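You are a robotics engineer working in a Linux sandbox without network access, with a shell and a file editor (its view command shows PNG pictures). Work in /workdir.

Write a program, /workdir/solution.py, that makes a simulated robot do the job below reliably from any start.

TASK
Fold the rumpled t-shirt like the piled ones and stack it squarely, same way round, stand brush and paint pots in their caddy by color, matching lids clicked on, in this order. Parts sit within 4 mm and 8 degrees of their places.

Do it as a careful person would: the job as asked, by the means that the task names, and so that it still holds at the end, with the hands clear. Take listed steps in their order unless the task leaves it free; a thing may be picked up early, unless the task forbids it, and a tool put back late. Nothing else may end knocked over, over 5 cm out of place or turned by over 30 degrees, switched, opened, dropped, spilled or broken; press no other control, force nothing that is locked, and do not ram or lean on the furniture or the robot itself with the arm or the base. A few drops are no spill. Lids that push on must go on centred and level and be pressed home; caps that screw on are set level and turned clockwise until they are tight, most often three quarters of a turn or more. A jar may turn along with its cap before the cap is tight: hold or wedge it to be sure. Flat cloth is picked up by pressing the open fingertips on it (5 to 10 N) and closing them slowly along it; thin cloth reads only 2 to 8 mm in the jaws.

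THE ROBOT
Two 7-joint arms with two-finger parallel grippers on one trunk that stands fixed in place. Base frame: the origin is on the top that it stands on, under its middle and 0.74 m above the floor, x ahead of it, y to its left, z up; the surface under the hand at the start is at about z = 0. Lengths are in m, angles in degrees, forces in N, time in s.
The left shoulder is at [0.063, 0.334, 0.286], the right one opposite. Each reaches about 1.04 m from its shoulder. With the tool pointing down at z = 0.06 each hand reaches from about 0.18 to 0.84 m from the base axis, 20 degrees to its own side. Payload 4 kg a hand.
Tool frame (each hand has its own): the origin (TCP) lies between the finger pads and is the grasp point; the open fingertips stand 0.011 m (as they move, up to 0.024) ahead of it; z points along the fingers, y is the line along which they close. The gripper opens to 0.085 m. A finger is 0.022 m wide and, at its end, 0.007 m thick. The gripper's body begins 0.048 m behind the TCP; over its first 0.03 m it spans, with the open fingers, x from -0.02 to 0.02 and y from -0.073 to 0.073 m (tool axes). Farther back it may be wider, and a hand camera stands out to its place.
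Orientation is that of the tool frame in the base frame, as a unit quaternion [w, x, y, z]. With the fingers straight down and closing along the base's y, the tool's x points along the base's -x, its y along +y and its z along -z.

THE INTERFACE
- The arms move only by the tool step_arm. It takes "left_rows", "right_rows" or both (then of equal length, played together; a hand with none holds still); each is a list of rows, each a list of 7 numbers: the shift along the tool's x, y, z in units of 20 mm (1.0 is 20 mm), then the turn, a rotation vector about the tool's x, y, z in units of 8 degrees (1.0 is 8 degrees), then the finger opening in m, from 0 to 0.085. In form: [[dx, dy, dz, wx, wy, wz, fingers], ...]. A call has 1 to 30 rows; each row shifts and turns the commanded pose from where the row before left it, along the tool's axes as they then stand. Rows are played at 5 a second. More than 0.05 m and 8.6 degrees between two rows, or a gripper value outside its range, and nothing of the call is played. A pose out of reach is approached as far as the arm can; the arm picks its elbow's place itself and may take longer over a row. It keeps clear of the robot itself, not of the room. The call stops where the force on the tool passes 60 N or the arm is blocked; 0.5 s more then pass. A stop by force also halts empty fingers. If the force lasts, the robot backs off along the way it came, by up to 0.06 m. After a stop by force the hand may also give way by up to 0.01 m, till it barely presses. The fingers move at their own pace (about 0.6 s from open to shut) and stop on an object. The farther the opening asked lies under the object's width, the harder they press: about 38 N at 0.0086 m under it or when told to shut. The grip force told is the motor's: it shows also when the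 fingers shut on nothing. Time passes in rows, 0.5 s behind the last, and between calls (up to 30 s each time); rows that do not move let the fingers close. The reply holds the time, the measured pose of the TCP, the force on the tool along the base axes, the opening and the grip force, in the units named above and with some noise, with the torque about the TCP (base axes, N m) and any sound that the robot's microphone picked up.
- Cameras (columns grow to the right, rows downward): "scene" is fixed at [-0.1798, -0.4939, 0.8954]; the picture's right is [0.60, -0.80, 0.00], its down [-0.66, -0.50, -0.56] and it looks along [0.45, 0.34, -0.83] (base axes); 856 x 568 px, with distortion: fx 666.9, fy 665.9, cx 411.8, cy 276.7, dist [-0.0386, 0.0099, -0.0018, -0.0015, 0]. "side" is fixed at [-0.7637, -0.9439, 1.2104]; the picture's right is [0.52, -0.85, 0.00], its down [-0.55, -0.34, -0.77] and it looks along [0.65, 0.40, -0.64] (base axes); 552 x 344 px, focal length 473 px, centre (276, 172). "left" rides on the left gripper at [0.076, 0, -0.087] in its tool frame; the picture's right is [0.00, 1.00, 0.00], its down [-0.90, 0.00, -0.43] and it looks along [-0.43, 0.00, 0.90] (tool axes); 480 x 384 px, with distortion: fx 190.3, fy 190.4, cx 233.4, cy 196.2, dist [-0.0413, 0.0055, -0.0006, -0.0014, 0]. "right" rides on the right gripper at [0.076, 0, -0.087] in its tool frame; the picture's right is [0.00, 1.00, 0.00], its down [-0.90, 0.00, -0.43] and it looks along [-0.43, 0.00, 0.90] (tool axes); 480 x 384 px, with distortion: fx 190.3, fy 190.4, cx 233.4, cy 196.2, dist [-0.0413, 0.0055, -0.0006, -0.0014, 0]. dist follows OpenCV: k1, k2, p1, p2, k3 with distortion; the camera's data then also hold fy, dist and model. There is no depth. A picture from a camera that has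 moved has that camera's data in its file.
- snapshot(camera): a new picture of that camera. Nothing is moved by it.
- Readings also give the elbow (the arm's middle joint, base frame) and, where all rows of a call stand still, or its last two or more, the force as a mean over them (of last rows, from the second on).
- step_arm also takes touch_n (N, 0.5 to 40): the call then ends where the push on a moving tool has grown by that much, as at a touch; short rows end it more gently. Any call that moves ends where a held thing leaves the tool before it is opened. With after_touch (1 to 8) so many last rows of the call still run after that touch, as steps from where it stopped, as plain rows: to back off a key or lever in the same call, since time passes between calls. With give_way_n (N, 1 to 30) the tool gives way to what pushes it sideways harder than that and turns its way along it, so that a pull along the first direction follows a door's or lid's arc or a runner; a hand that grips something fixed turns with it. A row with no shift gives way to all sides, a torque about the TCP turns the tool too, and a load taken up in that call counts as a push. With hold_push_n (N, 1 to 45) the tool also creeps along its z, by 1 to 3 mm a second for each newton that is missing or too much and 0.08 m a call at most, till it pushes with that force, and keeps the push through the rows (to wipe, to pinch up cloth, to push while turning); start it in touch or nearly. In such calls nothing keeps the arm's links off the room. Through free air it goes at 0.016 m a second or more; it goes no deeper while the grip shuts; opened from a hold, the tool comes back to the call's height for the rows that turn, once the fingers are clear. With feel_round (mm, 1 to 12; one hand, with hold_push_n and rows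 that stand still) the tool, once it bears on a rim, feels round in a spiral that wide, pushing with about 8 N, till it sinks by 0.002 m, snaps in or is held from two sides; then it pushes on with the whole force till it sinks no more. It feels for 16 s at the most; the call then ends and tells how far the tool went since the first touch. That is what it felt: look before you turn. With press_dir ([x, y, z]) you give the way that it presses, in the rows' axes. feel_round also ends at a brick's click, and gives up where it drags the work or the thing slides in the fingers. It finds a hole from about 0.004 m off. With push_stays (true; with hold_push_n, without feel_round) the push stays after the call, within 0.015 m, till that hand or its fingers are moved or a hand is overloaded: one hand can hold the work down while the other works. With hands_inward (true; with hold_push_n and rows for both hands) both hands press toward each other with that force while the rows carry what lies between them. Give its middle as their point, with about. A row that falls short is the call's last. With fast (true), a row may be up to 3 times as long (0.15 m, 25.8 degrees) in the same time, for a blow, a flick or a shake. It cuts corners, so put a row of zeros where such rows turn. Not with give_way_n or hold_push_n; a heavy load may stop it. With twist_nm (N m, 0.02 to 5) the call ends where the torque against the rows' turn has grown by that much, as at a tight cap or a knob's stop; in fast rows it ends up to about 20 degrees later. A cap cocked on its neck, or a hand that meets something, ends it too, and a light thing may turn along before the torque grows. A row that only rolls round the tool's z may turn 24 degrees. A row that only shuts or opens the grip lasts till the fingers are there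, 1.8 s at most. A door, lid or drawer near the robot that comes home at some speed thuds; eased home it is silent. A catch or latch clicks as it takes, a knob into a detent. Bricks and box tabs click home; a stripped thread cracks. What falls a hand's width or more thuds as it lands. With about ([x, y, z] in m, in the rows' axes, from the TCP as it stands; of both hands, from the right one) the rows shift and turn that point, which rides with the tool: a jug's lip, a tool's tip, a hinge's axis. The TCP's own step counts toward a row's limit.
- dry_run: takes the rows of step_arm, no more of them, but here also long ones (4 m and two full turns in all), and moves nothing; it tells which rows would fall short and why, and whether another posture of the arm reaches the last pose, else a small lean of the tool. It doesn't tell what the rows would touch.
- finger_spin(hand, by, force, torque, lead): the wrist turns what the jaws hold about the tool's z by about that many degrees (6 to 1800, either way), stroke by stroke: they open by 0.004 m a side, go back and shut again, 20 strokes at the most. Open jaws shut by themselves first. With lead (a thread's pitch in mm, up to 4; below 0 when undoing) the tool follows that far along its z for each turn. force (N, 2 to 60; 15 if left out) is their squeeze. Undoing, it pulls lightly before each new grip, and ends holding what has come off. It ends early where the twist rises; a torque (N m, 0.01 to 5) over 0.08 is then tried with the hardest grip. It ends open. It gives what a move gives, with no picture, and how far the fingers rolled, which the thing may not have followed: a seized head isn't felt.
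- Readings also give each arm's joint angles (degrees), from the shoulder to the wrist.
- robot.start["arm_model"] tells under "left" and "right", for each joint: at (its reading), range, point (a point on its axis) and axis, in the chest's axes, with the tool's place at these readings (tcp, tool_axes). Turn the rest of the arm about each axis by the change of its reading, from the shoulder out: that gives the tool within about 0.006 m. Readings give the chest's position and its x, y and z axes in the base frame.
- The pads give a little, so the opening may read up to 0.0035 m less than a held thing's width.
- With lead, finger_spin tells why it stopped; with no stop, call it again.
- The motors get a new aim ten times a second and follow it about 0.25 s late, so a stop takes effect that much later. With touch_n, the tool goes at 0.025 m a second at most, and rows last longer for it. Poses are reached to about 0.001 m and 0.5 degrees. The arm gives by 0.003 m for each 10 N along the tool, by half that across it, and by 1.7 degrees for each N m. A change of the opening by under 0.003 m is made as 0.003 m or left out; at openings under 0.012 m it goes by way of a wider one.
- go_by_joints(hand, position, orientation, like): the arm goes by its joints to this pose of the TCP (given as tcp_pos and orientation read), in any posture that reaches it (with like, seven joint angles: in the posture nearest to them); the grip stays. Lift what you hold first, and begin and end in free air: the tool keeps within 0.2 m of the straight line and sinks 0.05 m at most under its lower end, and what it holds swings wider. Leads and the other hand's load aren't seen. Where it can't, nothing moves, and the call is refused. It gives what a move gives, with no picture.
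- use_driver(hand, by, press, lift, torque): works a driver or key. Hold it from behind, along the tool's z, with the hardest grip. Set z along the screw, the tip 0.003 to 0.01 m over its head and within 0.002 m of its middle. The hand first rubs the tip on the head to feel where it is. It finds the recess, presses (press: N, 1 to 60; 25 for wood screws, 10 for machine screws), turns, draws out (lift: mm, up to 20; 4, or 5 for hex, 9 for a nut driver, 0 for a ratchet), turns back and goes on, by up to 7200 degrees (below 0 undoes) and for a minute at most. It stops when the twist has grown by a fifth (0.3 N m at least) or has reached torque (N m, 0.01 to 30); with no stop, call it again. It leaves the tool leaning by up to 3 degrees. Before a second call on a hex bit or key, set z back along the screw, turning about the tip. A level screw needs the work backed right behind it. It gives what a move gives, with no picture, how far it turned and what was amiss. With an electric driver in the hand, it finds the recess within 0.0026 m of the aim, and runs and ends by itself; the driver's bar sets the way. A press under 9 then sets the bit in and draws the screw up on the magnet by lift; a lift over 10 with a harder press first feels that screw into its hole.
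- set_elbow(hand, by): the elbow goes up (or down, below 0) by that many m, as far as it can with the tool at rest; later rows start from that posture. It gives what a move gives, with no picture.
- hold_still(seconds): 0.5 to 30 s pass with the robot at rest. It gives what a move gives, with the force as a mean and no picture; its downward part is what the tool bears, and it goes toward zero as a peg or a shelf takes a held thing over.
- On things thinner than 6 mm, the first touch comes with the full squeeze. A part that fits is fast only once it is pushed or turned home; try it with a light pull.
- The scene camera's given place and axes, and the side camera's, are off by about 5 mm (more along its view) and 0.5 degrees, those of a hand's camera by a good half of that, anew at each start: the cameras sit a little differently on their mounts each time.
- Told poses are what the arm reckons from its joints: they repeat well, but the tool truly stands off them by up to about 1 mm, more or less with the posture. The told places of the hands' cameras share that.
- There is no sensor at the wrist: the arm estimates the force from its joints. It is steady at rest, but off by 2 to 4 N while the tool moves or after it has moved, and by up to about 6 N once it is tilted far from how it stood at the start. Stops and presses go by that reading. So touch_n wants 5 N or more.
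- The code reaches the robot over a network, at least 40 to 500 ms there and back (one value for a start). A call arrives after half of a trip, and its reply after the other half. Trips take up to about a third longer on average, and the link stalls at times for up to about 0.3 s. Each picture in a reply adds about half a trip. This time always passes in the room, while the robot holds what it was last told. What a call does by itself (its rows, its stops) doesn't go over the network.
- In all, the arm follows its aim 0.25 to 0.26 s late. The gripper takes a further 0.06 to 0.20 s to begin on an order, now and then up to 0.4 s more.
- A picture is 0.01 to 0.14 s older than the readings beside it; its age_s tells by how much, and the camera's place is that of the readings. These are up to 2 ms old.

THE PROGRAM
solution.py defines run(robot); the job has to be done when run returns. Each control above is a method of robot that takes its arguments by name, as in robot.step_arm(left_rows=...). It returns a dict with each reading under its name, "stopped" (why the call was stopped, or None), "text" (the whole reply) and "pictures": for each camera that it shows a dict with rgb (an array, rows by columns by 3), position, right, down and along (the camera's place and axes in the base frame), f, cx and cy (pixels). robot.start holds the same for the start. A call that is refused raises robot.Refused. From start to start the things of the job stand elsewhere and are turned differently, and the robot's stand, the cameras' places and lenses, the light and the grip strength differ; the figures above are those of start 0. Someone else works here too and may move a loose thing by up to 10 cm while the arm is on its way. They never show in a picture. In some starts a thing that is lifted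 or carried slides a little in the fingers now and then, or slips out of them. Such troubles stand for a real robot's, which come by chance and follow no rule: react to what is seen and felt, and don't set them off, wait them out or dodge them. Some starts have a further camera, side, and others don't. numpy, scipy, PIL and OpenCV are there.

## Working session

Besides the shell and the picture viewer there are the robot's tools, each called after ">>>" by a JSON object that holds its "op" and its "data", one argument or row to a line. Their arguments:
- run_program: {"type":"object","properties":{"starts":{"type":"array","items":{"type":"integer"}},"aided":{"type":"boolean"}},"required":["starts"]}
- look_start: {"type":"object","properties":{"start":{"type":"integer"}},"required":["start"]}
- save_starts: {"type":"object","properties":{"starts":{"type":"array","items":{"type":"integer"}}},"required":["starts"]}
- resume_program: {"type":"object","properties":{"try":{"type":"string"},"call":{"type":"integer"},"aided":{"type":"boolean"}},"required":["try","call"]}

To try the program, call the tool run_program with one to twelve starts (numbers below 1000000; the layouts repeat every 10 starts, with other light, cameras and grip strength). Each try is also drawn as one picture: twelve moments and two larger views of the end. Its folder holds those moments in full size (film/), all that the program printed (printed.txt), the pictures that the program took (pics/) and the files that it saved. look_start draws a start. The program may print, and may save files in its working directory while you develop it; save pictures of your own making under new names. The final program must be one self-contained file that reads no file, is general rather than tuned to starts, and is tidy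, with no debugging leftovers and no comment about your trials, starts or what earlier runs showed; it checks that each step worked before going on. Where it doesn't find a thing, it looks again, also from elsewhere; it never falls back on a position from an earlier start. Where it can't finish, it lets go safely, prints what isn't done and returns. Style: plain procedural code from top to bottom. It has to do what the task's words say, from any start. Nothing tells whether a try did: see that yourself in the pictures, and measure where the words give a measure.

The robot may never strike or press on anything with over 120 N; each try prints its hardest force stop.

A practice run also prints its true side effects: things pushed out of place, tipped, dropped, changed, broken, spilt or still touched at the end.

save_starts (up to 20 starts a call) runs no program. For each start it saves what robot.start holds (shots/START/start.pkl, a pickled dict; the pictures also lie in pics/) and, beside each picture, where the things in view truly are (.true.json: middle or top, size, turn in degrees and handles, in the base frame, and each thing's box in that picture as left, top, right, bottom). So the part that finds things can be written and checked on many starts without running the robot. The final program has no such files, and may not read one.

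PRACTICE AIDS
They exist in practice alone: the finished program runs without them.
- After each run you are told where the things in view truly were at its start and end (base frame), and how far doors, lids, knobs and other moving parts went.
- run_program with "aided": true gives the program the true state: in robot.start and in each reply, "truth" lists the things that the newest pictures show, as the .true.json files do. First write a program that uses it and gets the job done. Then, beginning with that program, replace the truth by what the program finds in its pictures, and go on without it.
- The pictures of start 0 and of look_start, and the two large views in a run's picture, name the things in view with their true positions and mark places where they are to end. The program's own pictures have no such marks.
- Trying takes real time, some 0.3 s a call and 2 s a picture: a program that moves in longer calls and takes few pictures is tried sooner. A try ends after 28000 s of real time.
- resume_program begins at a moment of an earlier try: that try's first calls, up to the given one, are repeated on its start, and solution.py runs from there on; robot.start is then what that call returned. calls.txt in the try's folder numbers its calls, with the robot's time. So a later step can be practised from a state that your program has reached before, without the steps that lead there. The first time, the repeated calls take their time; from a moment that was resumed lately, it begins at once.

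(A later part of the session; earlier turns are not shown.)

```bash
cd /workdir; ls; wc -l src/*.py; cat build.sh; cat full.py
```

```text
__pycache__
build.sh
dev.py
devinit.py
full.py
lay_view.sh
lib.py
main.py
mont.py
pics
rows.py
runs
shots
show.py
solution.py
spy.py
src
src_old1
start0
t1.py
t10.py
t11.py
t2.py
t3.py
t4.py
t5.py
t6.py
t7.py
t8.py
t9.py
v
viz.py
  219 src/a_core.py
  106 src/b1_shirt_see.py
  376 src/b2_shirt_do.py
  175 src/c_paint_see.py
  283 src/d_paint_do.py
   28 src/z_run.py
 1187 total
#!/bin/sh
cd /workdir && cat src/*.py > main.py
import sys; sys.path.insert(0,'/workdir')
import main as M, viz
from spy import *
trace(M,'wall_in','hem_of','frame_of','outline_of','is_oblong','stack_shirt','fetch_back','is_seated','after_slide')
def run(robot):
    robot=Spy(robot); viz.hook(M,robot)
    f=M.stack_shirt
    def g(*a):
        r=f(*a); p=robot.snapshot(camera='left')['pictures']['left']; M.cv2.imwrite('stack.png',p['rgb'][...,::-1]); return r
    M.stack_shirt=g
    M.run(robot)
```

```bash
cd /workdir; cat src/a_core.py
```

```text
"""Fold the t-shirt onto its pile, stand the brush and the paint pots in their caddy, click the lids on.

Lengths are in m and angles in degrees, in the base frame. A hand's pose is the array
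[x, y, z, yaw, lean x, lean y, opening]; the lean is the way the fingers point off the vertical.
"""
import itertools

import cv2
import numpy as np
from scipy import ndimage
from scipy.optimize import least_squares
from scipy.spatial.transform import Rotation

HANDS = ("left", "right")
SHOULDER = {"left": np.array([0.063, 0.334, 0.286]), "right": np.array([0.063, -0.334, 0.286])}
WRIST_TO_TCP = 0.31
WRIST_NEAREST, WRIST_FARTHEST = 0.25, 0.68
CAMERA_ASIDE = 0.076
CAMERA_ABOVE = 0.087
OPEN = 0.085

# The robot, its last readings, and what has been found out so far.
job = {}


# ---------------------------------------------------------------- geometry

def toward(angle):
    """Unit vector along a heading."""
    return np.stack([np.cos(np.radians(angle)), np.sin(np.radians(angle))], -1)


def heading(vector):
    return np.degrees(np.arctan2(vector[1], vector[0]))


def length(vector):
    return np.linalg.norm(vector, axis=-1)


def wrap(angle, middle=0.0, period=360.0):
    """The equal angle that lies nearest to middle."""
    return (angle - middle + period / 2) % period - period / 2 + middle


def turned(points, angle):
    """Points of the plane, turned about the origin."""
    return np.asarray(points) @ np.array([toward(angle), toward(angle + 90)])


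def at_height(points, z):
    points = np.asarray(points, float)[..., :2]
    return np.concatenate([points, np.full(points.shape[:-1] + (1,), z)], -1)


# ---------------------------------------------------------------- moving

def tool_axes(pose):
    lean = Rotation.from_rotvec([pose[5], -pose[4], 0], degrees=True)
    return (lean * Rotation.from_euler("z", pose[3], degrees=True)).as_matrix() * [-1, 1, -1]


def bearing(hand, point):
    """Heading from the arm's base to a point. The wrist can take yaws of 10 to 350 degrees more."""
    return wrap(heading(point[:2] - SHOULDER[hand][:2]), -45 if hand == "left" else 45)


def pose_of(hand):
    place = np.array(job["readings"][hand + "_tcp_pos"])
    axes = Rotation.from_quat(np.roll(job["readings"][hand + "_orientation"], -1)).as_matrix()
    lean = toward(heading(axes[:, 2])) * np.degrees(np.arctan2(length(axes[:2, 2]), -axes[2, 2]))
    upright = Rotation.from_rotvec([-lean[1], lean[0], 0], degrees=True).as_matrix() @ axes
    roll = job["readings"][hand + "_joint angles"][6] * (1 if hand == "right" else -1)
    yaw = wrap(heading(-upright[:, 0]), bearing(hand, place) + 180 + roll)
    return np.array([*place, yaw, *lean, job["opening"][hand]])


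def way(at=(), z=np.nan, yaw=np.nan, lean=(np.nan, np.nan), opening=np.nan):
    """A pose to go to; what is left out stays as it is."""
    pose = np.array([np.nan, np.nan, z, yaw, *lean, opening])
    pose[:len(at)] = at
    return pose


def note(reply):
    job["readings"].update(reply)
    job["sounds"] += [line for line in reply["text"].splitlines() if line.startswith("heard")]
    return reply


def play(*stages, stride=0.04, **options):
    """Go through stages ({hand: pose}) in straight lines. Tells whether the last one was reached."""
    poses = {hand: pose_of(hand) for hand in HANDS if any(hand in stage for stage in stages)}
    rows = {hand: [] for hand in poses}
    for stage in stages:
        goals = {hand: np.where(np.isnan(stage.get(hand, pose)), pose, stage.get(hand, pose))
                 for hand, pose in poses.items()}
        shift = max(length((goals[hand] - poses[hand])[:3]) for hand in poses)
        turn = max(length((goals[hand] - poses[hand])[3:6]) for hand in poses)
        count = int(np.ceil(max(shift / stage.get("stride", stride), turn / 8, 1e-3)))
        for hand in poses:
            track = np.linspace(poses[hand], goals[hand], count + 1)
            for old, new in zip(track, track[1:]):
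                axes = tool_axes(old)
                spin = Rotation.from_matrix(axes.T @ tool_axes(new)).as_rotvec(degrees=True)
                rows[hand].append(np.r_[(new - old)[:3] @ axes / 0.02, spin / 8, goals[hand][6]].tolist())
        poses = goals
    for first in range(0, max(map(len, rows.values())), 30):
        part = {hand: rows[hand][first:first + 30] for hand in rows}
        reply = note(job["robot"].step_arm(**{hand + "_rows": part[hand] for hand in part}, **options))
        job["opening"].update({hand: part[hand][-1][6] for hand in part})
        if reply["stopped"]:
            return False
    return all(length((pose_of(hand) - poses[hand])[:3]) < 0.008 for hand in poses)


def move(hand, *ways, **options):
    return play(*[{hand: pose} for pose in ways], **options)


def push(hand, force, seconds, **options):
    """Press straight down with a force."""
    rows = [[0, 0, 0, 0, 0, 0, job["opening"][hand]]] * round(5 * seconds)
    down = (-tool_axes(pose_of(hand))[2]).tolist()
    note(job["robot"].step_arm(**{hand + "_rows": rows}, hold_push_n=force, press_dir=down, **options))


def opening_of(hand):
    return job["readings"][hand + "_opening"]


def tip_ahead(opening):
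    """How far the fingertips stand ahead of the TCP."""
    return np.interp(opening, [0.012, 0.025, 0.04, 0.055, 0.07, 0.085],
                     [0.0243, 0.0242, 0.0227, 0.0203, 0.0165, 0.0112])


def reach_lean(hand, point, along=None):
    """The least lean that brings the wrist within its shoulder's reach; along limits it to one heading."""
    out = np.asarray(point[:2]) - SHOULDER[hand][:2]
    inward = heading(-out if length(out) < 0.4 else out)
    line = toward(inward if along is None else wrap(along, inward, 180))
    for angle in range(0, 40):
        slant = toward(angle) * WRIST_TO_TCP
        reach = length(np.r_[out - line * slant[1], point[2] + slant[0] - SHOULDER[hand][2]])
        if WRIST_NEAREST < reach < WRIST_FARTHEST:
            break
    return line * angle


def raise_elbow(hand):
    """Bring a leaning elbow upright, where it is clear of the wall and of the other arm."""
    for _ in range(3):
        if abs(job["readings"][hand + "_joint angles"][2]) > 22:
            note(job["robot"].set_elbow(hand=hand, by=0.2))


# ---------------------------------------------------------------- pictures

def corrected(picture, error):
    """The picture's camera, shifted and turned on its mount by error."""
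    axes = np.array([picture["right"], picture["down"], picture["along"]])
    right, down, along = Rotation.from_rotvec(error[3:6]).as_matrix() @ axes
    return dict(picture, position=picture["position"] + error[:3] @ axes, right=right, down=down, along=along)


def look(hand):
    picture = job["robot"].snapshot(camera=hand)["pictures"][hand]
    return corrected(picture, job["mount"][hand])


def project(picture, points):
    """Pixel places of points; those behind or far beside the camera fall outside the picture."""
    offset = np.asarray(points) - picture["position"]
    depth = np.maximum(offset @ picture["along"], 1e-3)
    x, y = np.clip(offset @ picture["right"] / depth, -3, 3), np.clip(offset @ picture["down"] / depth, -3, 3)
    k1, k2, p1, p2, k3 = picture["dist"]
    r2 = x * x + y * y
    gain = 1 + r2 * (k1 + r2 * (k2 + r2 * k3))
    return np.stack([picture["f"] * (x * gain + 2 * p1 * x * y + p2 * (r2 + 2 * x * x)) + picture["cx"],
                     picture["fy"] * (y * gain + p1 * (r2 + 2 * y * y) + 2 * p2 * x * y) + picture["cy"]], -1)


def sample(picture, points, past_fingers=False):
    """Colours at a 2-D array of points; NaN outside the picture and where the fingers may hide them."""
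    pixels = project(picture, points).astype(np.float32)
    image = picture["rgb"].astype(np.float32)
    if not past_fingers:
        image[int(picture["cy"] + 0.17 * picture["fy"]):] = np.nan
    colours = cv2.remap(image, pixels[..., 0], pixels[..., 1], cv2.INTER_CUBIC, borderValue=(np.nan,) * 3)
    return np.maximum(colours, 0)


def grid(middle, half, pitch, angle=0.0):
    """A square of points round middle; its first index runs along the heading angle."""
    steps = np.arange(-round(half / pitch), round(half / pitch) + 1) * pitch
    return np.asarray(middle)[:2] + turned(np.stack(np.meshgrid(steps, steps, indexing="ij"), -1), angle)


def smooth(image):
    return cv2.GaussianBlur(image, (3, 3), 0)


def tint(colours):
    """Redness, blueness and brightness on a log scale, so that light and colour cast only add."""
    red, green, blue = np.moveaxis(np.log(colours + 12), -1, 0)
    return np.stack([red - green, blue - green, 0.4 * green], -1)


def view_pose(hand, target, z, yaw, slant=0.15):
    """The pose at height z whose camera looks down on target, by slant toward the fingers."""
    place = at_height(target[:2] + toward(yaw) * (CAMERA_ASIDE - slant * (z + CAMERA_ABOVE)), z)
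    return way(place, yaw=yaw, lean=reach_lean(hand, place))


def distance_to_line(points, start, end):
    span = end - start
    share = np.clip((points - start) @ span / max(span @ span, 1e-9), 0, 1)
    return length(points - start - np.multiply.outer(share, span))
```

```bash
cd /workdir; cat src/b1_shirt_see.py
```

```text
# ---------------------------------------------------------------- seeing the shirt

CLOTH_PITCH = 0.0025
HEM_WIDTH, SHIRT_LENGTH = 0.29, 0.395


def wall_in(picture):
    """The table's edge at the wall ahead, as (distance, heading), or None."""
    places = np.stack(np.meshgrid(np.arange(0.34, 0.8, 0.002), np.arange(-0.5, 0.1, 0.01), indexing="ij"), -1)
    edges = []
    for angle in range(15, 76):
        light = np.log(sample(picture, at_height(turned(places, angle), 0)).mean(2) + 12)
        drop = np.nan_to_num(np.minimum(light[:-6] - light[6:], 0.4)).mean(1)
        edges.append((drop.max(), places[drop.argmax() + 3, 0, 0], angle))
    return max(edges)[1:] if max(edges)[0] > 0.09 else None


def pieces_in(picture, around, z):
    """The pieces of shirt cloth near a place.

    Each has the points that it covers at height z, those of its print, those that lie in the
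    shade of a crease, and whether all of it is in view.
    """
    points = grid(around, 0.4, CLOTH_PITCH)
    tints = tint(sample(picture, at_height(points, z)))
    unseen = ndimage.binary_dilation(np.isnan(tints[..., 0]), iterations=3, border_value=1)
    tints = np.nan_to_num(tints - np.nanmedian(tints, (0, 1)))
    purple = (tints[..., 1] > 0.25) & (tints[..., 0] > 0.08)
    orange = (tints[..., 0] > 0.4) & (tints[..., 1] < -0.25)
    creased = ndimage.median_filter(tints[..., 2], 11) - ndimage.uniform_filter(tints[..., 2], 2) > 0.05
    labels, count = ndimage.label(ndimage.binary_closing(ndimage.binary_opening(purple)))
    pieces = []
    for blob in (labels == k + 1 for k in range(count)):
        if blob.sum() * CLOTH_PITCH ** 2 > 0.002:
            hull = cv2.convexHull(cv2.findNonZero(blob.astype(np.uint8)))
            printed = ndimage.binary_dilation(cv2.fillConvexPoly(np.zeros(blob.shape), hull, 1), iterations=2) & orange
            whole = ndimage.binary_fill_holes(blob | ndimage.binary_closing(blob | printed, iterations=2))
            pieces.append({"points": points[whole], "print": points[printed & whole], "whole": not unseen[whole].any(),
                           "creases": points[creased & ndimage.binary_erosion(blob, iterations=3)]})
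    return pieces


def area(points):
    return len(points) * CLOTH_PITCH ** 2


def farthest(points, angle):
    """The point that lies farthest toward a heading."""
    along = points @ toward(angle)
    return points[along > along.max() - CLOTH_PITCH].mean(0)


def inside(points, tip, by):
    """The place that lies a little way into the cloth from a tip of it."""
    inward = points[length(points - tip) < 0.04].mean(0) - tip
    return tip + by * inward / length(inward)


def tips_of(points):
    """The outline's corners, sharpest first."""
    hull = cv2.convexHull(points.astype(np.float32))[:, 0].astype(float)
    tips = []
    for tip in sorted(hull, key=lambda corner: (length(points - corner) < 0.03).sum()):
        if all(length(tip - other) > 0.05 for other in tips):
            tips.append(tip)
    return tips


def hem_of(points):
    """The end of the outline that is most like a flat hem: (likeness, heading into the shirt, its two corners)."""
    depth, ends = 0.1, []
    for angle in np.arange(0, 360, 1.5):
        along, across = turned(points, -angle).T
        along = along - np.partition(along, 40)[40]
        strip = across[along < depth]
        middle = np.median(strip)
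        shared = area(strip[abs(strip - middle) < HEM_WIDTH / 2])
        ends.append((shared / (area(strip) + HEM_WIDTH * depth - shared), angle))
    likeness, angle = max(ends)
    along = points @ toward(angle)
    strip = points[along < along.min() + depth]
    return likeness, angle, [farthest(strip, angle + 135), farthest(strip, angle - 135)]


def frame_of(points, angle, corners):
    """The flat shirt's own axes: the middle of its hem, and the heading from there to its collar."""
    along = points @ toward(angle)
    hem = np.mean(corners, 0)
    return hem, heading(points[along > along.max() - 0.025].mean(0) - hem)


def in_frame(points, frame):
    return turned(points - frame[0], -frame[1])


def from_frame(points, frame):
    return frame[0] + turned(points, frame[1])


def outline_of(piece):
    """A folded shirt's (middle, heading toward its collar) and its (length, width). The print is at the other end."""
    middle, _, angle = cv2.minAreaRect(piece["points"].astype(np.float32))
    frame = np.array(middle), wrap(angle, heading(middle - piece["print"].mean(0)), 90)
    return frame, np.ptp(in_frame(piece["points"], frame), axis=0)
```

```bash
cd /workdir; cat src/b2_shirt_do.py
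```

```text
# ---------------------------------------------------------------- spreading the shirt

WORK_MIDDLE = 0.28
SLACK_SPAN = 0.41
FOLD_MIDDLE = 0.05
SIDE = {"left": -1, "right": 1}
HANG_HEIGHT, CLEAR_HEIGHT, LAID_HEIGHT = 0.42, 0.12, 0.032


def spot(aside, back):
    """A place on the table, so far to the right of the free part's middle and back from the wall."""
    distance, ahead = job["wall"]
    return turned((distance - back, -WORK_MIDDLE - aside), ahead)


def aside_of(place):
    return (place - spot(0, 0)) @ toward(job["wall"][1] - 90)


def yaw_near(hand, point, wanted):
    """The yaw nearest to the wanted one that the wrist can take at a point."""
    out = bearing(hand, point)
    return np.clip(wrap(wanted, out + 180), out + 18, out + 342)


def find_wall():
    for place, yaw in (((0.38, 0.0), 135), ((0.36, 0.08), 90), ((0.42, 0.04), 45)):
        move("left", way(place, z=0.33, yaw=yaw))
        job["wall"] = wall_in(look("left"))
        if job["wall"] is not None:
            return
    raise RuntimeError("the table's far edge is not to be seen")


def park(hand):
    """A pose beside the free part of the table, out of the other arm's way."""
    place = spot(0.3 * SIDE[hand], 0.4 if hand == "right" else 0.18)
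    return way(place, z=0.3, yaw=bearing(hand, place) + 180, lean=(0, 0))


def cloth_view(around):
    low = {hand: way(z=CLEAR_HEIGHT) for hand in HANDS if pose_of(hand)[2] < CLEAR_HEIGHT - 0.01}
    view = view_pose("left", around, 0.4, job["wall"][1], 0.17)
    view[6] = OPEN
    if not play(*[low] * bool(low), {"left": view, "right": park("right")}):
        move("right", park("right"))
        move("left", view)
    picture = look("left")
    for hand in HANDS:
        raise_elbow(hand)
    return picture


def see_shirt(first=None):
    """Look for the shirt from above till all of it shows."""
    ahead = job["wall"][1]
    for around in (spot(0, 0.29) if first is None else first, spot(-0.05, 0.45), spot(0.1, 0.4), spot(-0.15, 0.25)):
        for _ in range(3):
            pieces = [piece for piece in pieces_in(cloth_view(around), around, 0.004)
                      if aside_of(piece["points"].mean(0)) > -0.36]
            if not pieces:
                break
            shirt = max(pieces, key=lambda piece: len(piece["points"]))
            if shirt["whole"]:
                return shirt
            around = (farthest(shirt["points"], ahead) + farthest(shirt["points"], ahead + 180)) / 2
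            around -= toward(ahead - 90) * aside_of(around)
    raise RuntimeError("the shirt is not to be seen")


def holds_cloth(hand):
    return job["opening"][hand] == 0 and opening_of(hand) > 0.001


def at_fingertips(point, yaw, lean, opening):
    """The pose that has the fingertips' lowest edge at a point."""
    axes = tool_axes(way(yaw=yaw, lean=lean))
    place = point + [0, 0, 0.011 * abs(axes[2, 0]) + opening / 2 * abs(axes[2, 1])] - axes[:, 2] * tip_ahead(opening)
    return way(place, yaw=yaw, lean=lean, opening=opening)


def pinch(places, yaws, opening=0.03, leans=None, ground=0.0):
    """Press the open fingertips on the cloth and close them along it. Tells whether all hands hold it."""
    leans = {hand: reach_lean(hand, at_height(places[hand], ground + 0.025)) + (leans[hand] if leans else 0)
             for hand in places}

    def stage(opening, z, **more):
        return dict({hand: at_fingertips(at_height(places[hand], ground + z), yaws[hand], leans[hand], opening)
                     for hand in places}, **more)

    if play(stage(opening, 0.09), stage(opening, 0.015)):
        play(stage(opening, -0.001, stride=0.007), stage(0, -0.001))
    return all(holds_cloth(hand) for hand in places)


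def release(hands, opening=0.035):
    play(*[{hand: way(opening=opening) for hand in hands}] * 2,
         {hand: way(z=max(pose_of(hand)[2] + 0.06, CLEAR_HEIGHT)) for hand in hands})


def hands_for(places):
    """Give the left hand the place that lies farther to the left."""
    return dict(zip(HANDS, sorted(places, key=lambda place: -place @ toward(job["wall"][1] + 70))))


def hang_and_lay(places, outward, drop, middle, stretch=False):
    """Lift the shirt by two places, let it hang free and lay it down toward the wall (outward) or the robot."""
    ahead = job["wall"][1]
    line = places["right"] - places["left"]
    yaws = {hand: yaw_near(hand, places[hand], heading(line) + 180) for hand in HANDS}
    turn = wrap(ahead - 90 - heading(line))

    def stage(span, back, z, **more):
        spots = {hand: spot(middle + SIDE[hand] * span / 2, back) for hand in HANDS}
        return dict({hand: way(spots[hand], z=z, yaw=yaw, lean=reach_lean(hand, at_height(spots[hand], z)))
                     for hand in HANDS for yaw in [yaw_near(hand, spots[hand], yaws[hand] + turn)]}, **more)

    span = length(line) - 0.002
    if pinch(places, yaws) and play(stage(span, 0.29, HANG_HEIGHT)):
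        if stretch and span < SLACK_SPAN:
            taut = not play(stage(SLACK_SPAN, 0.29, HANG_HEIGHT, stride=0.005), touch_n=5)
            span = length((pose_of("left") - pose_of("right"))[:2]) - 0.02 * taut
        first, last = (0.11 + drop, 0.11) if outward else (0.08, 0.44)
        if all(map(holds_cloth, HANDS)):
            play(stage(span, first, HANG_HEIGHT), stage(span, first, drop), stage(span, last, LAID_HEIGHT))
    lay_down()


def lay_down():
    """Let go of the cloth, but not from a height. What hangs from one hand is trailed across the table."""
    holding_high = [hand for hand in HANDS if holds_cloth(hand) and pose_of(hand)[2] > CLEAR_HEIGHT]
    empty = [hand for hand in HANDS if hand not in holding_high and job["opening"][hand] < OPEN]
    if empty:
        release(empty)
    if len(holding_high) == 1:
        hand, other = HANDS if holding_high == ["left"] else HANDS[::-1]
        play({other: park(other)})
        place = spot(-0.1 * SIDE[hand], 0.28)
        go_round(hand, way(place, z=HANG_HEIGHT, yaw=yaw_near(hand, place, pose_of(hand)[3]), lean=(0, 0)))
    if holding_high:
        play({hand: way(spot(0.2 * SIDE[hand], 0.28), z=LAID_HEIGHT) for hand in holding_high})
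        release(holding_high)


def go_round(hand, goal, **options):
    """Go to a pose at height on a curve round the arm's own base."""
    now, base = pose_of(hand), SHOULDER[hand][:2]
    goal = np.where(np.isnan(goal), now, goal)
    first, last = ([bearing(hand, pose), length(pose[:2] - base), *pose[2:]] for pose in (now, goal))
    ways = []
    for share in np.linspace(0, 1, 2 + int(abs(last[0] - first[0]) / 20))[1:]:
        angle, radius, *rest = np.add(np.multiply(first, 1 - share), np.multiply(last, share))
        radius += (0.2 - radius) * (1 - abs(2 * share - 1)) * (abs(last[0] - first[0]) > 45)
        ways.append(np.r_[base + radius * toward(angle), rest])
    return move(hand, *ways, **options)


def hang_by_one(place, ground=0.0):
    """Lift the shirt by one place and trail it across the free part of the table."""
    yaw = bearing("left", place) + 90
    go_round("left", way(place, z=0.25, yaw=yaw, lean=reach_lean("left", at_height(place, 0.25))))
    if pinch({"left": place}, {"left": yaw}, ground=ground):
        move("left", way(z=0.3))
    lay_down()


def hang_by_tips(points, attempt):
    """Hang the shirt up by two tips that lie far apart. After a diagonal fold, take another pair."""
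    tips = [inside(points, tip, 0.012) for tip in tips_of(points)]
    pairs = sorted(itertools.combinations(tips, 2), key=lambda pair: -length(pair[0] - pair[1]))
    if attempt:
        pairs = [pair for pair in pairs if length(pair[0] - pair[1]) < 0.4] or pairs
    places = hands_for(pairs[0])
    if length(places["left"] - places["right"]) < 0.16 or aside_of(places["right"]) < -0.18:
        hang_by_one(places["right"])
    else:
        hang_and_lay(places, True, 0.33, 0, stretch=True)


def hang_by_hem(shirt, angle, corners):
    """Hang the shirt up by its hem and lay it down on its other side; its sleeves fall open that way."""
    places = hands_for([inside(shirt["points"], corner, 0.017) for corner in corners])
    hem_is_near = toward(angle - 90) @ (places["right"] - places["left"]) > 0
    hang_and_lay(places, hem_is_near, SHIRT_LENGTH - 0.015, FOLD_MIDDLE)


def spread_shirt():
    """Hang the shirt up and lay it down till it lies flat on its face. Returns its own axes, and the shirt."""
    by_hem = 0
    for attempt in range(16):
        shirt = see_shirt()
        points = shirt["points"]
        likeness, angle, corners = hem_of(points)
        if likeness < 0.86 or area(points) < 0.06 or by_hem == 5:
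            hang_by_tips(points, attempt)
            by_hem = 0
            continue
        frame = frame_of(points, angle, corners)
        along, across = in_frame(points, frame).T
        if (by_hem and area(shirt["print"]) < 0.001 and along.max() > SHIRT_LENGTH - 0.06
                and min(across.max(), -across.min()) > HEM_WIDTH / 2 + 0.015 / by_hem
                and abs(wrap(frame[1] - job["wall"][1], 0, 180)) < 12):
            return frame, shirt
        hang_by_hem(shirt, angle, corners)
        by_hem += 1
    raise RuntimeError("the shirt does not come to lie flat")


# ---------------------------------------------------------------- folding and stacking the shirt

FOLDED = np.array([0.197, 0.176])
PILE_TOP = 0.04


def fold_over(starts, ends, yaws, thickness, leans=None):
    """Pinch the cloth, carry it over in an arc and let go."""
    arc = []
    for angle in np.linspace(0, 180, 13)[1:]:
        arc.append({})
        for hand, start in starts.items():
            level, rise = toward(angle) * [-0.5, 0.36] + [0.5, 0]
            place = at_height(start + (ends[hand] - start) * level,
                              length(ends[hand] - start) * rise + thickness * angle / 180)
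            lean = reach_lean(hand, place + [0, 0, 0.025]) + (leans[hand] if leans else 0)
            arc[-1][hand] = at_fingertips(place, yaws[hand], lean, 0)
    if pinch(starts, yaws, leans=leans):
        play(*arc)
    release(starts)


def fold_side(frame, shirt, side):
    """Fold in all that lies beyond the folded width on one side. Returns the shirt as it then lies."""
    edge = FOLDED[1] / 2
    for _ in range(4):
        points = in_frame(shirt["points"], frame) * [1, side]
        beyond = points[points[:, 1] > edge + 0.012]
        if area(beyond) < 0.0003:
            break
        tips = [farthest(beyond, 135), farthest(beyond[beyond[:, 0] > beyond[:, 0].mean()], 80)]
        if length(tips[0] - tips[1]) < 0.18:
            tips = [farthest(beyond, 90)]
        tips = sorted((inside(points, tip, 0.014) for tip in tips),
                      key=lambda tip: -from_frame(tip, frame) @ toward(job["wall"][1]))
        starts = {hand: from_frame(tip * [1, side], frame) for hand, tip in zip(HANDS, tips)}
        ends = {hand: from_frame([tip[0], (2 * edge - tip[1]) * side], frame) for hand, tip in zip(HANDS, tips)}
        along = wrap(frame[1], job["wall"][1], 180)
        fold_over(starts, ends, {"left": along, "right": along + 180}, 0.012)
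        shirt = see_shirt(from_frame([SHIRT_LENGTH / 2, 0], frame))
    return shirt


def is_oblong(shirt, frame, size, tolerance):
    """Whether the shirt fills an oblong of about that length and width in its own axes."""
    extent = np.ptp(in_frame(shirt["points"], frame), axis=0)
    return (abs(extent - size) < tolerance).all() and area(shirt["points"]) > 0.83 * extent.prod()


def fold_half(frame, shirt):
    """Fold the strip's hem up to just short of its collar. Returns the shirt as it then lies."""
    points = in_frame(shirt["points"], frame)
    crease = points[:, 0].max() - FOLDED[0]
    hem = points[points[:, 0] < points[:, 0].min() + 0.06, 1]
    rightward = wrap(frame[1], job["wall"][1], 180) - 90
    starts, ends = {}, {}
    for hand in HANDS:
        across = (hem.min() + hem.max()) / 2 + 0.06 * SIDE[hand] * toward(rightward) @ toward(frame[1] + 90)
        along = points[np.argsort(abs(points[:, 1] - across))[:800], 0].min() + 0.013
        starts[hand] = from_frame([along, across], frame)
        ends[hand] = from_frame([2 * crease - along - 0.022, across], frame)
    fold_over(starts, ends, dict.fromkeys(HANDS, rightward + 180), 0.02,
              {hand: -14 * SIDE[hand] * toward(rightward) for hand in HANDS})
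    return see_shirt(from_frame([SHIRT_LENGTH * 0.7, 0], frame))


def pile_view(around, z):
    view = view_pose("left", around, 0.28, bearing("left", around) + 90)
    view[6] = OPEN
    go_round("left", view)
    return pieces_in(look("left"), around, z)


def see_pile():
    """Look for the pile beside the left arm till all of it shows."""
    for around in np.array([[-0.12, 0.14], [-0.2, 0.1], [-0.16, 0.25]]):
        for _ in range(3):
            pieces = [piece for piece in pile_view(around, PILE_TOP - 0.008)
                      if area(piece["points"]) > 0.01 and len(piece["print"])]
            if not pieces:
                break
            pile = min(pieces, key=lambda piece: length(piece["points"].mean(0) - around))
            if pile["whole"] and length(pile["points"].mean(0) - around) < 0.04:
                return pile
            around = pile["points"].mean(0)
    raise RuntimeError("the pile is not to be seen")


def lift_by_crease(place, collar_way, yaw, ground):
    """Pinch the folded shirt's crease and raise it about its collar end, till it hangs clear of the pile."""
    go_round("left", way(place, z=0.2, yaw=yaw, lean=(0, 0)))
    arc = [way(place + toward(collar_way) * 0.12 * (1 - level), z=ground + 0.03 + 0.17 * rise)
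           for level, rise in toward(np.arange(15, 91, 15))]
    return (pinch({"left": place}, {"left": yaw}, 0.04, ground=ground)
            and move("left", *arc, way(z=PILE_TOP + FOLDED[0] + 0.035), stride=0.025))


def draw_onto_pile(crease, angle):
    """Let the hanging shirt down beyond the pile's collar edge and draw it over that edge, face up."""
    def pose(along, z):
        return at_fingertips(at_height(crease + toward(angle) * along, z), angle - 90, toward(angle) * 22, 0)

    across = toward(angle + 90) * FOLDED[1] / 2
    first = max(along for along in np.arange(0, 0.24, 0.005)
                if distance_to_line(SHOULDER["left"][:2], *(pose(along, 0)[:2] + [across, -across])) > 0.09)
    path = [(first, FOLDED[0]), (0.17, FOLDED[0] - 0.01), (0.12, 0.165), (0.08, 0.12), (0.05, 0.075), (0, 0.065)]
    return (go_round("left", pose(first, PILE_TOP + FOLDED[0] + 0.01), stride=0.025)
            and move("left", *[pose(min(along, first), z) for along, z in path], pose(0, PILE_TOP + 0.012), stride=0.018))


def stack_shirt(frame, shirt, pile):
    """Lay the folded shirt on the pile, and lay it anew while it lies askew. Tells whether it lies well."""
    points = in_frame(shirt["points"], frame)
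    edge = points[points[:, 0] < points[:, 0].min() + 0.04, 1]
    across = (edge.min() + edge.max()) / 2
    place = from_frame([points[abs(points[:, 1] - across) < 0.03, 0].min() + 0.012, across], frame)
    grip = place, frame[1], wrap(frame[1] + 90, 45), 0.0
    pile_frame, _ = outline_of(pile)
    aim = np.array([0.018 - np.ptp(points[:, 0]) / 2, 0])
    for _ in range(3):
        angle = pile_frame[1]
        if not (lift_by_crease(*grip) and draw_onto_pile(from_frame(aim, pile_frame), angle)):
            return False
        release(["left"], 0.04)
        stack = max(pile_view(pile_frame[0], PILE_TOP + 0.012), key=lambda piece: len(piece["points"]))
        outline, creases = (in_frame(stack[part], pile_frame) for part in ("points", "creases"))
        if not 0.7 < area(stack["print"]) / area(pile["print"]) < 1.6:
            return False
        if (abs(outline) < FOLDED / 2 + 0.019).all() and area(creases[creases[:, 0] < 0.03]) < 0.0004:
            return True
        grip = from_frame(aim, pile_frame), angle, angle - 90, PILE_TOP
        aim -= np.clip((outline.min(0) + outline.max(0)) / 2, -0.02, 0.02)
    return False


def fetch_back(pile):
    """Bring the shirt back to the free part of the table from the hand, from the pile or from beside it."""
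    if holds_cloth("left") and move("left", way(z=0.3)):
        return lay_down()
    release(["left"])
    pile_frame, size = outline_of(pile)
    for around in (pile_frame[0], SHOULDER["left"][:2] + 0.2 * toward(-80), spot(-0.08, 0.3)):
        points = np.concatenate([piece["points"] for piece in pile_view(around, 0.02)] + [np.zeros((0, 2))])
        loose = points[(abs(in_frame(points, pile_frame)) > size / 2 + 0.035).any(1)]
        if area(loose) > 0.003:
            return hang_by_one(loose[length(loose - loose.mean(0)).argmin()])
    hang_by_one(pile_frame[0], PILE_TOP)


def fold_shirt():
    find_wall()
    for attempt in range(5):
        frame, shirt = spread_shirt()
        for side in (1, -1):
            shirt = fold_side(frame, shirt, side)
        if not is_oblong(shirt, frame, [SHIRT_LENGTH - 0.02, FOLDED[1]], [0.045, 0.022]):
            continue
        shirt = fold_half(frame, shirt)
        if not is_oblong(shirt, frame, FOLDED, 0.022):
            continue
        pile = see_pile()
        if stack_shirt(frame, shirt, pile):
            return go_round("left", park("left"))
        if attempt < 4:
            fetch_back(pile)
    raise RuntimeError("the shirt does not come to lie neatly on the pile")
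```

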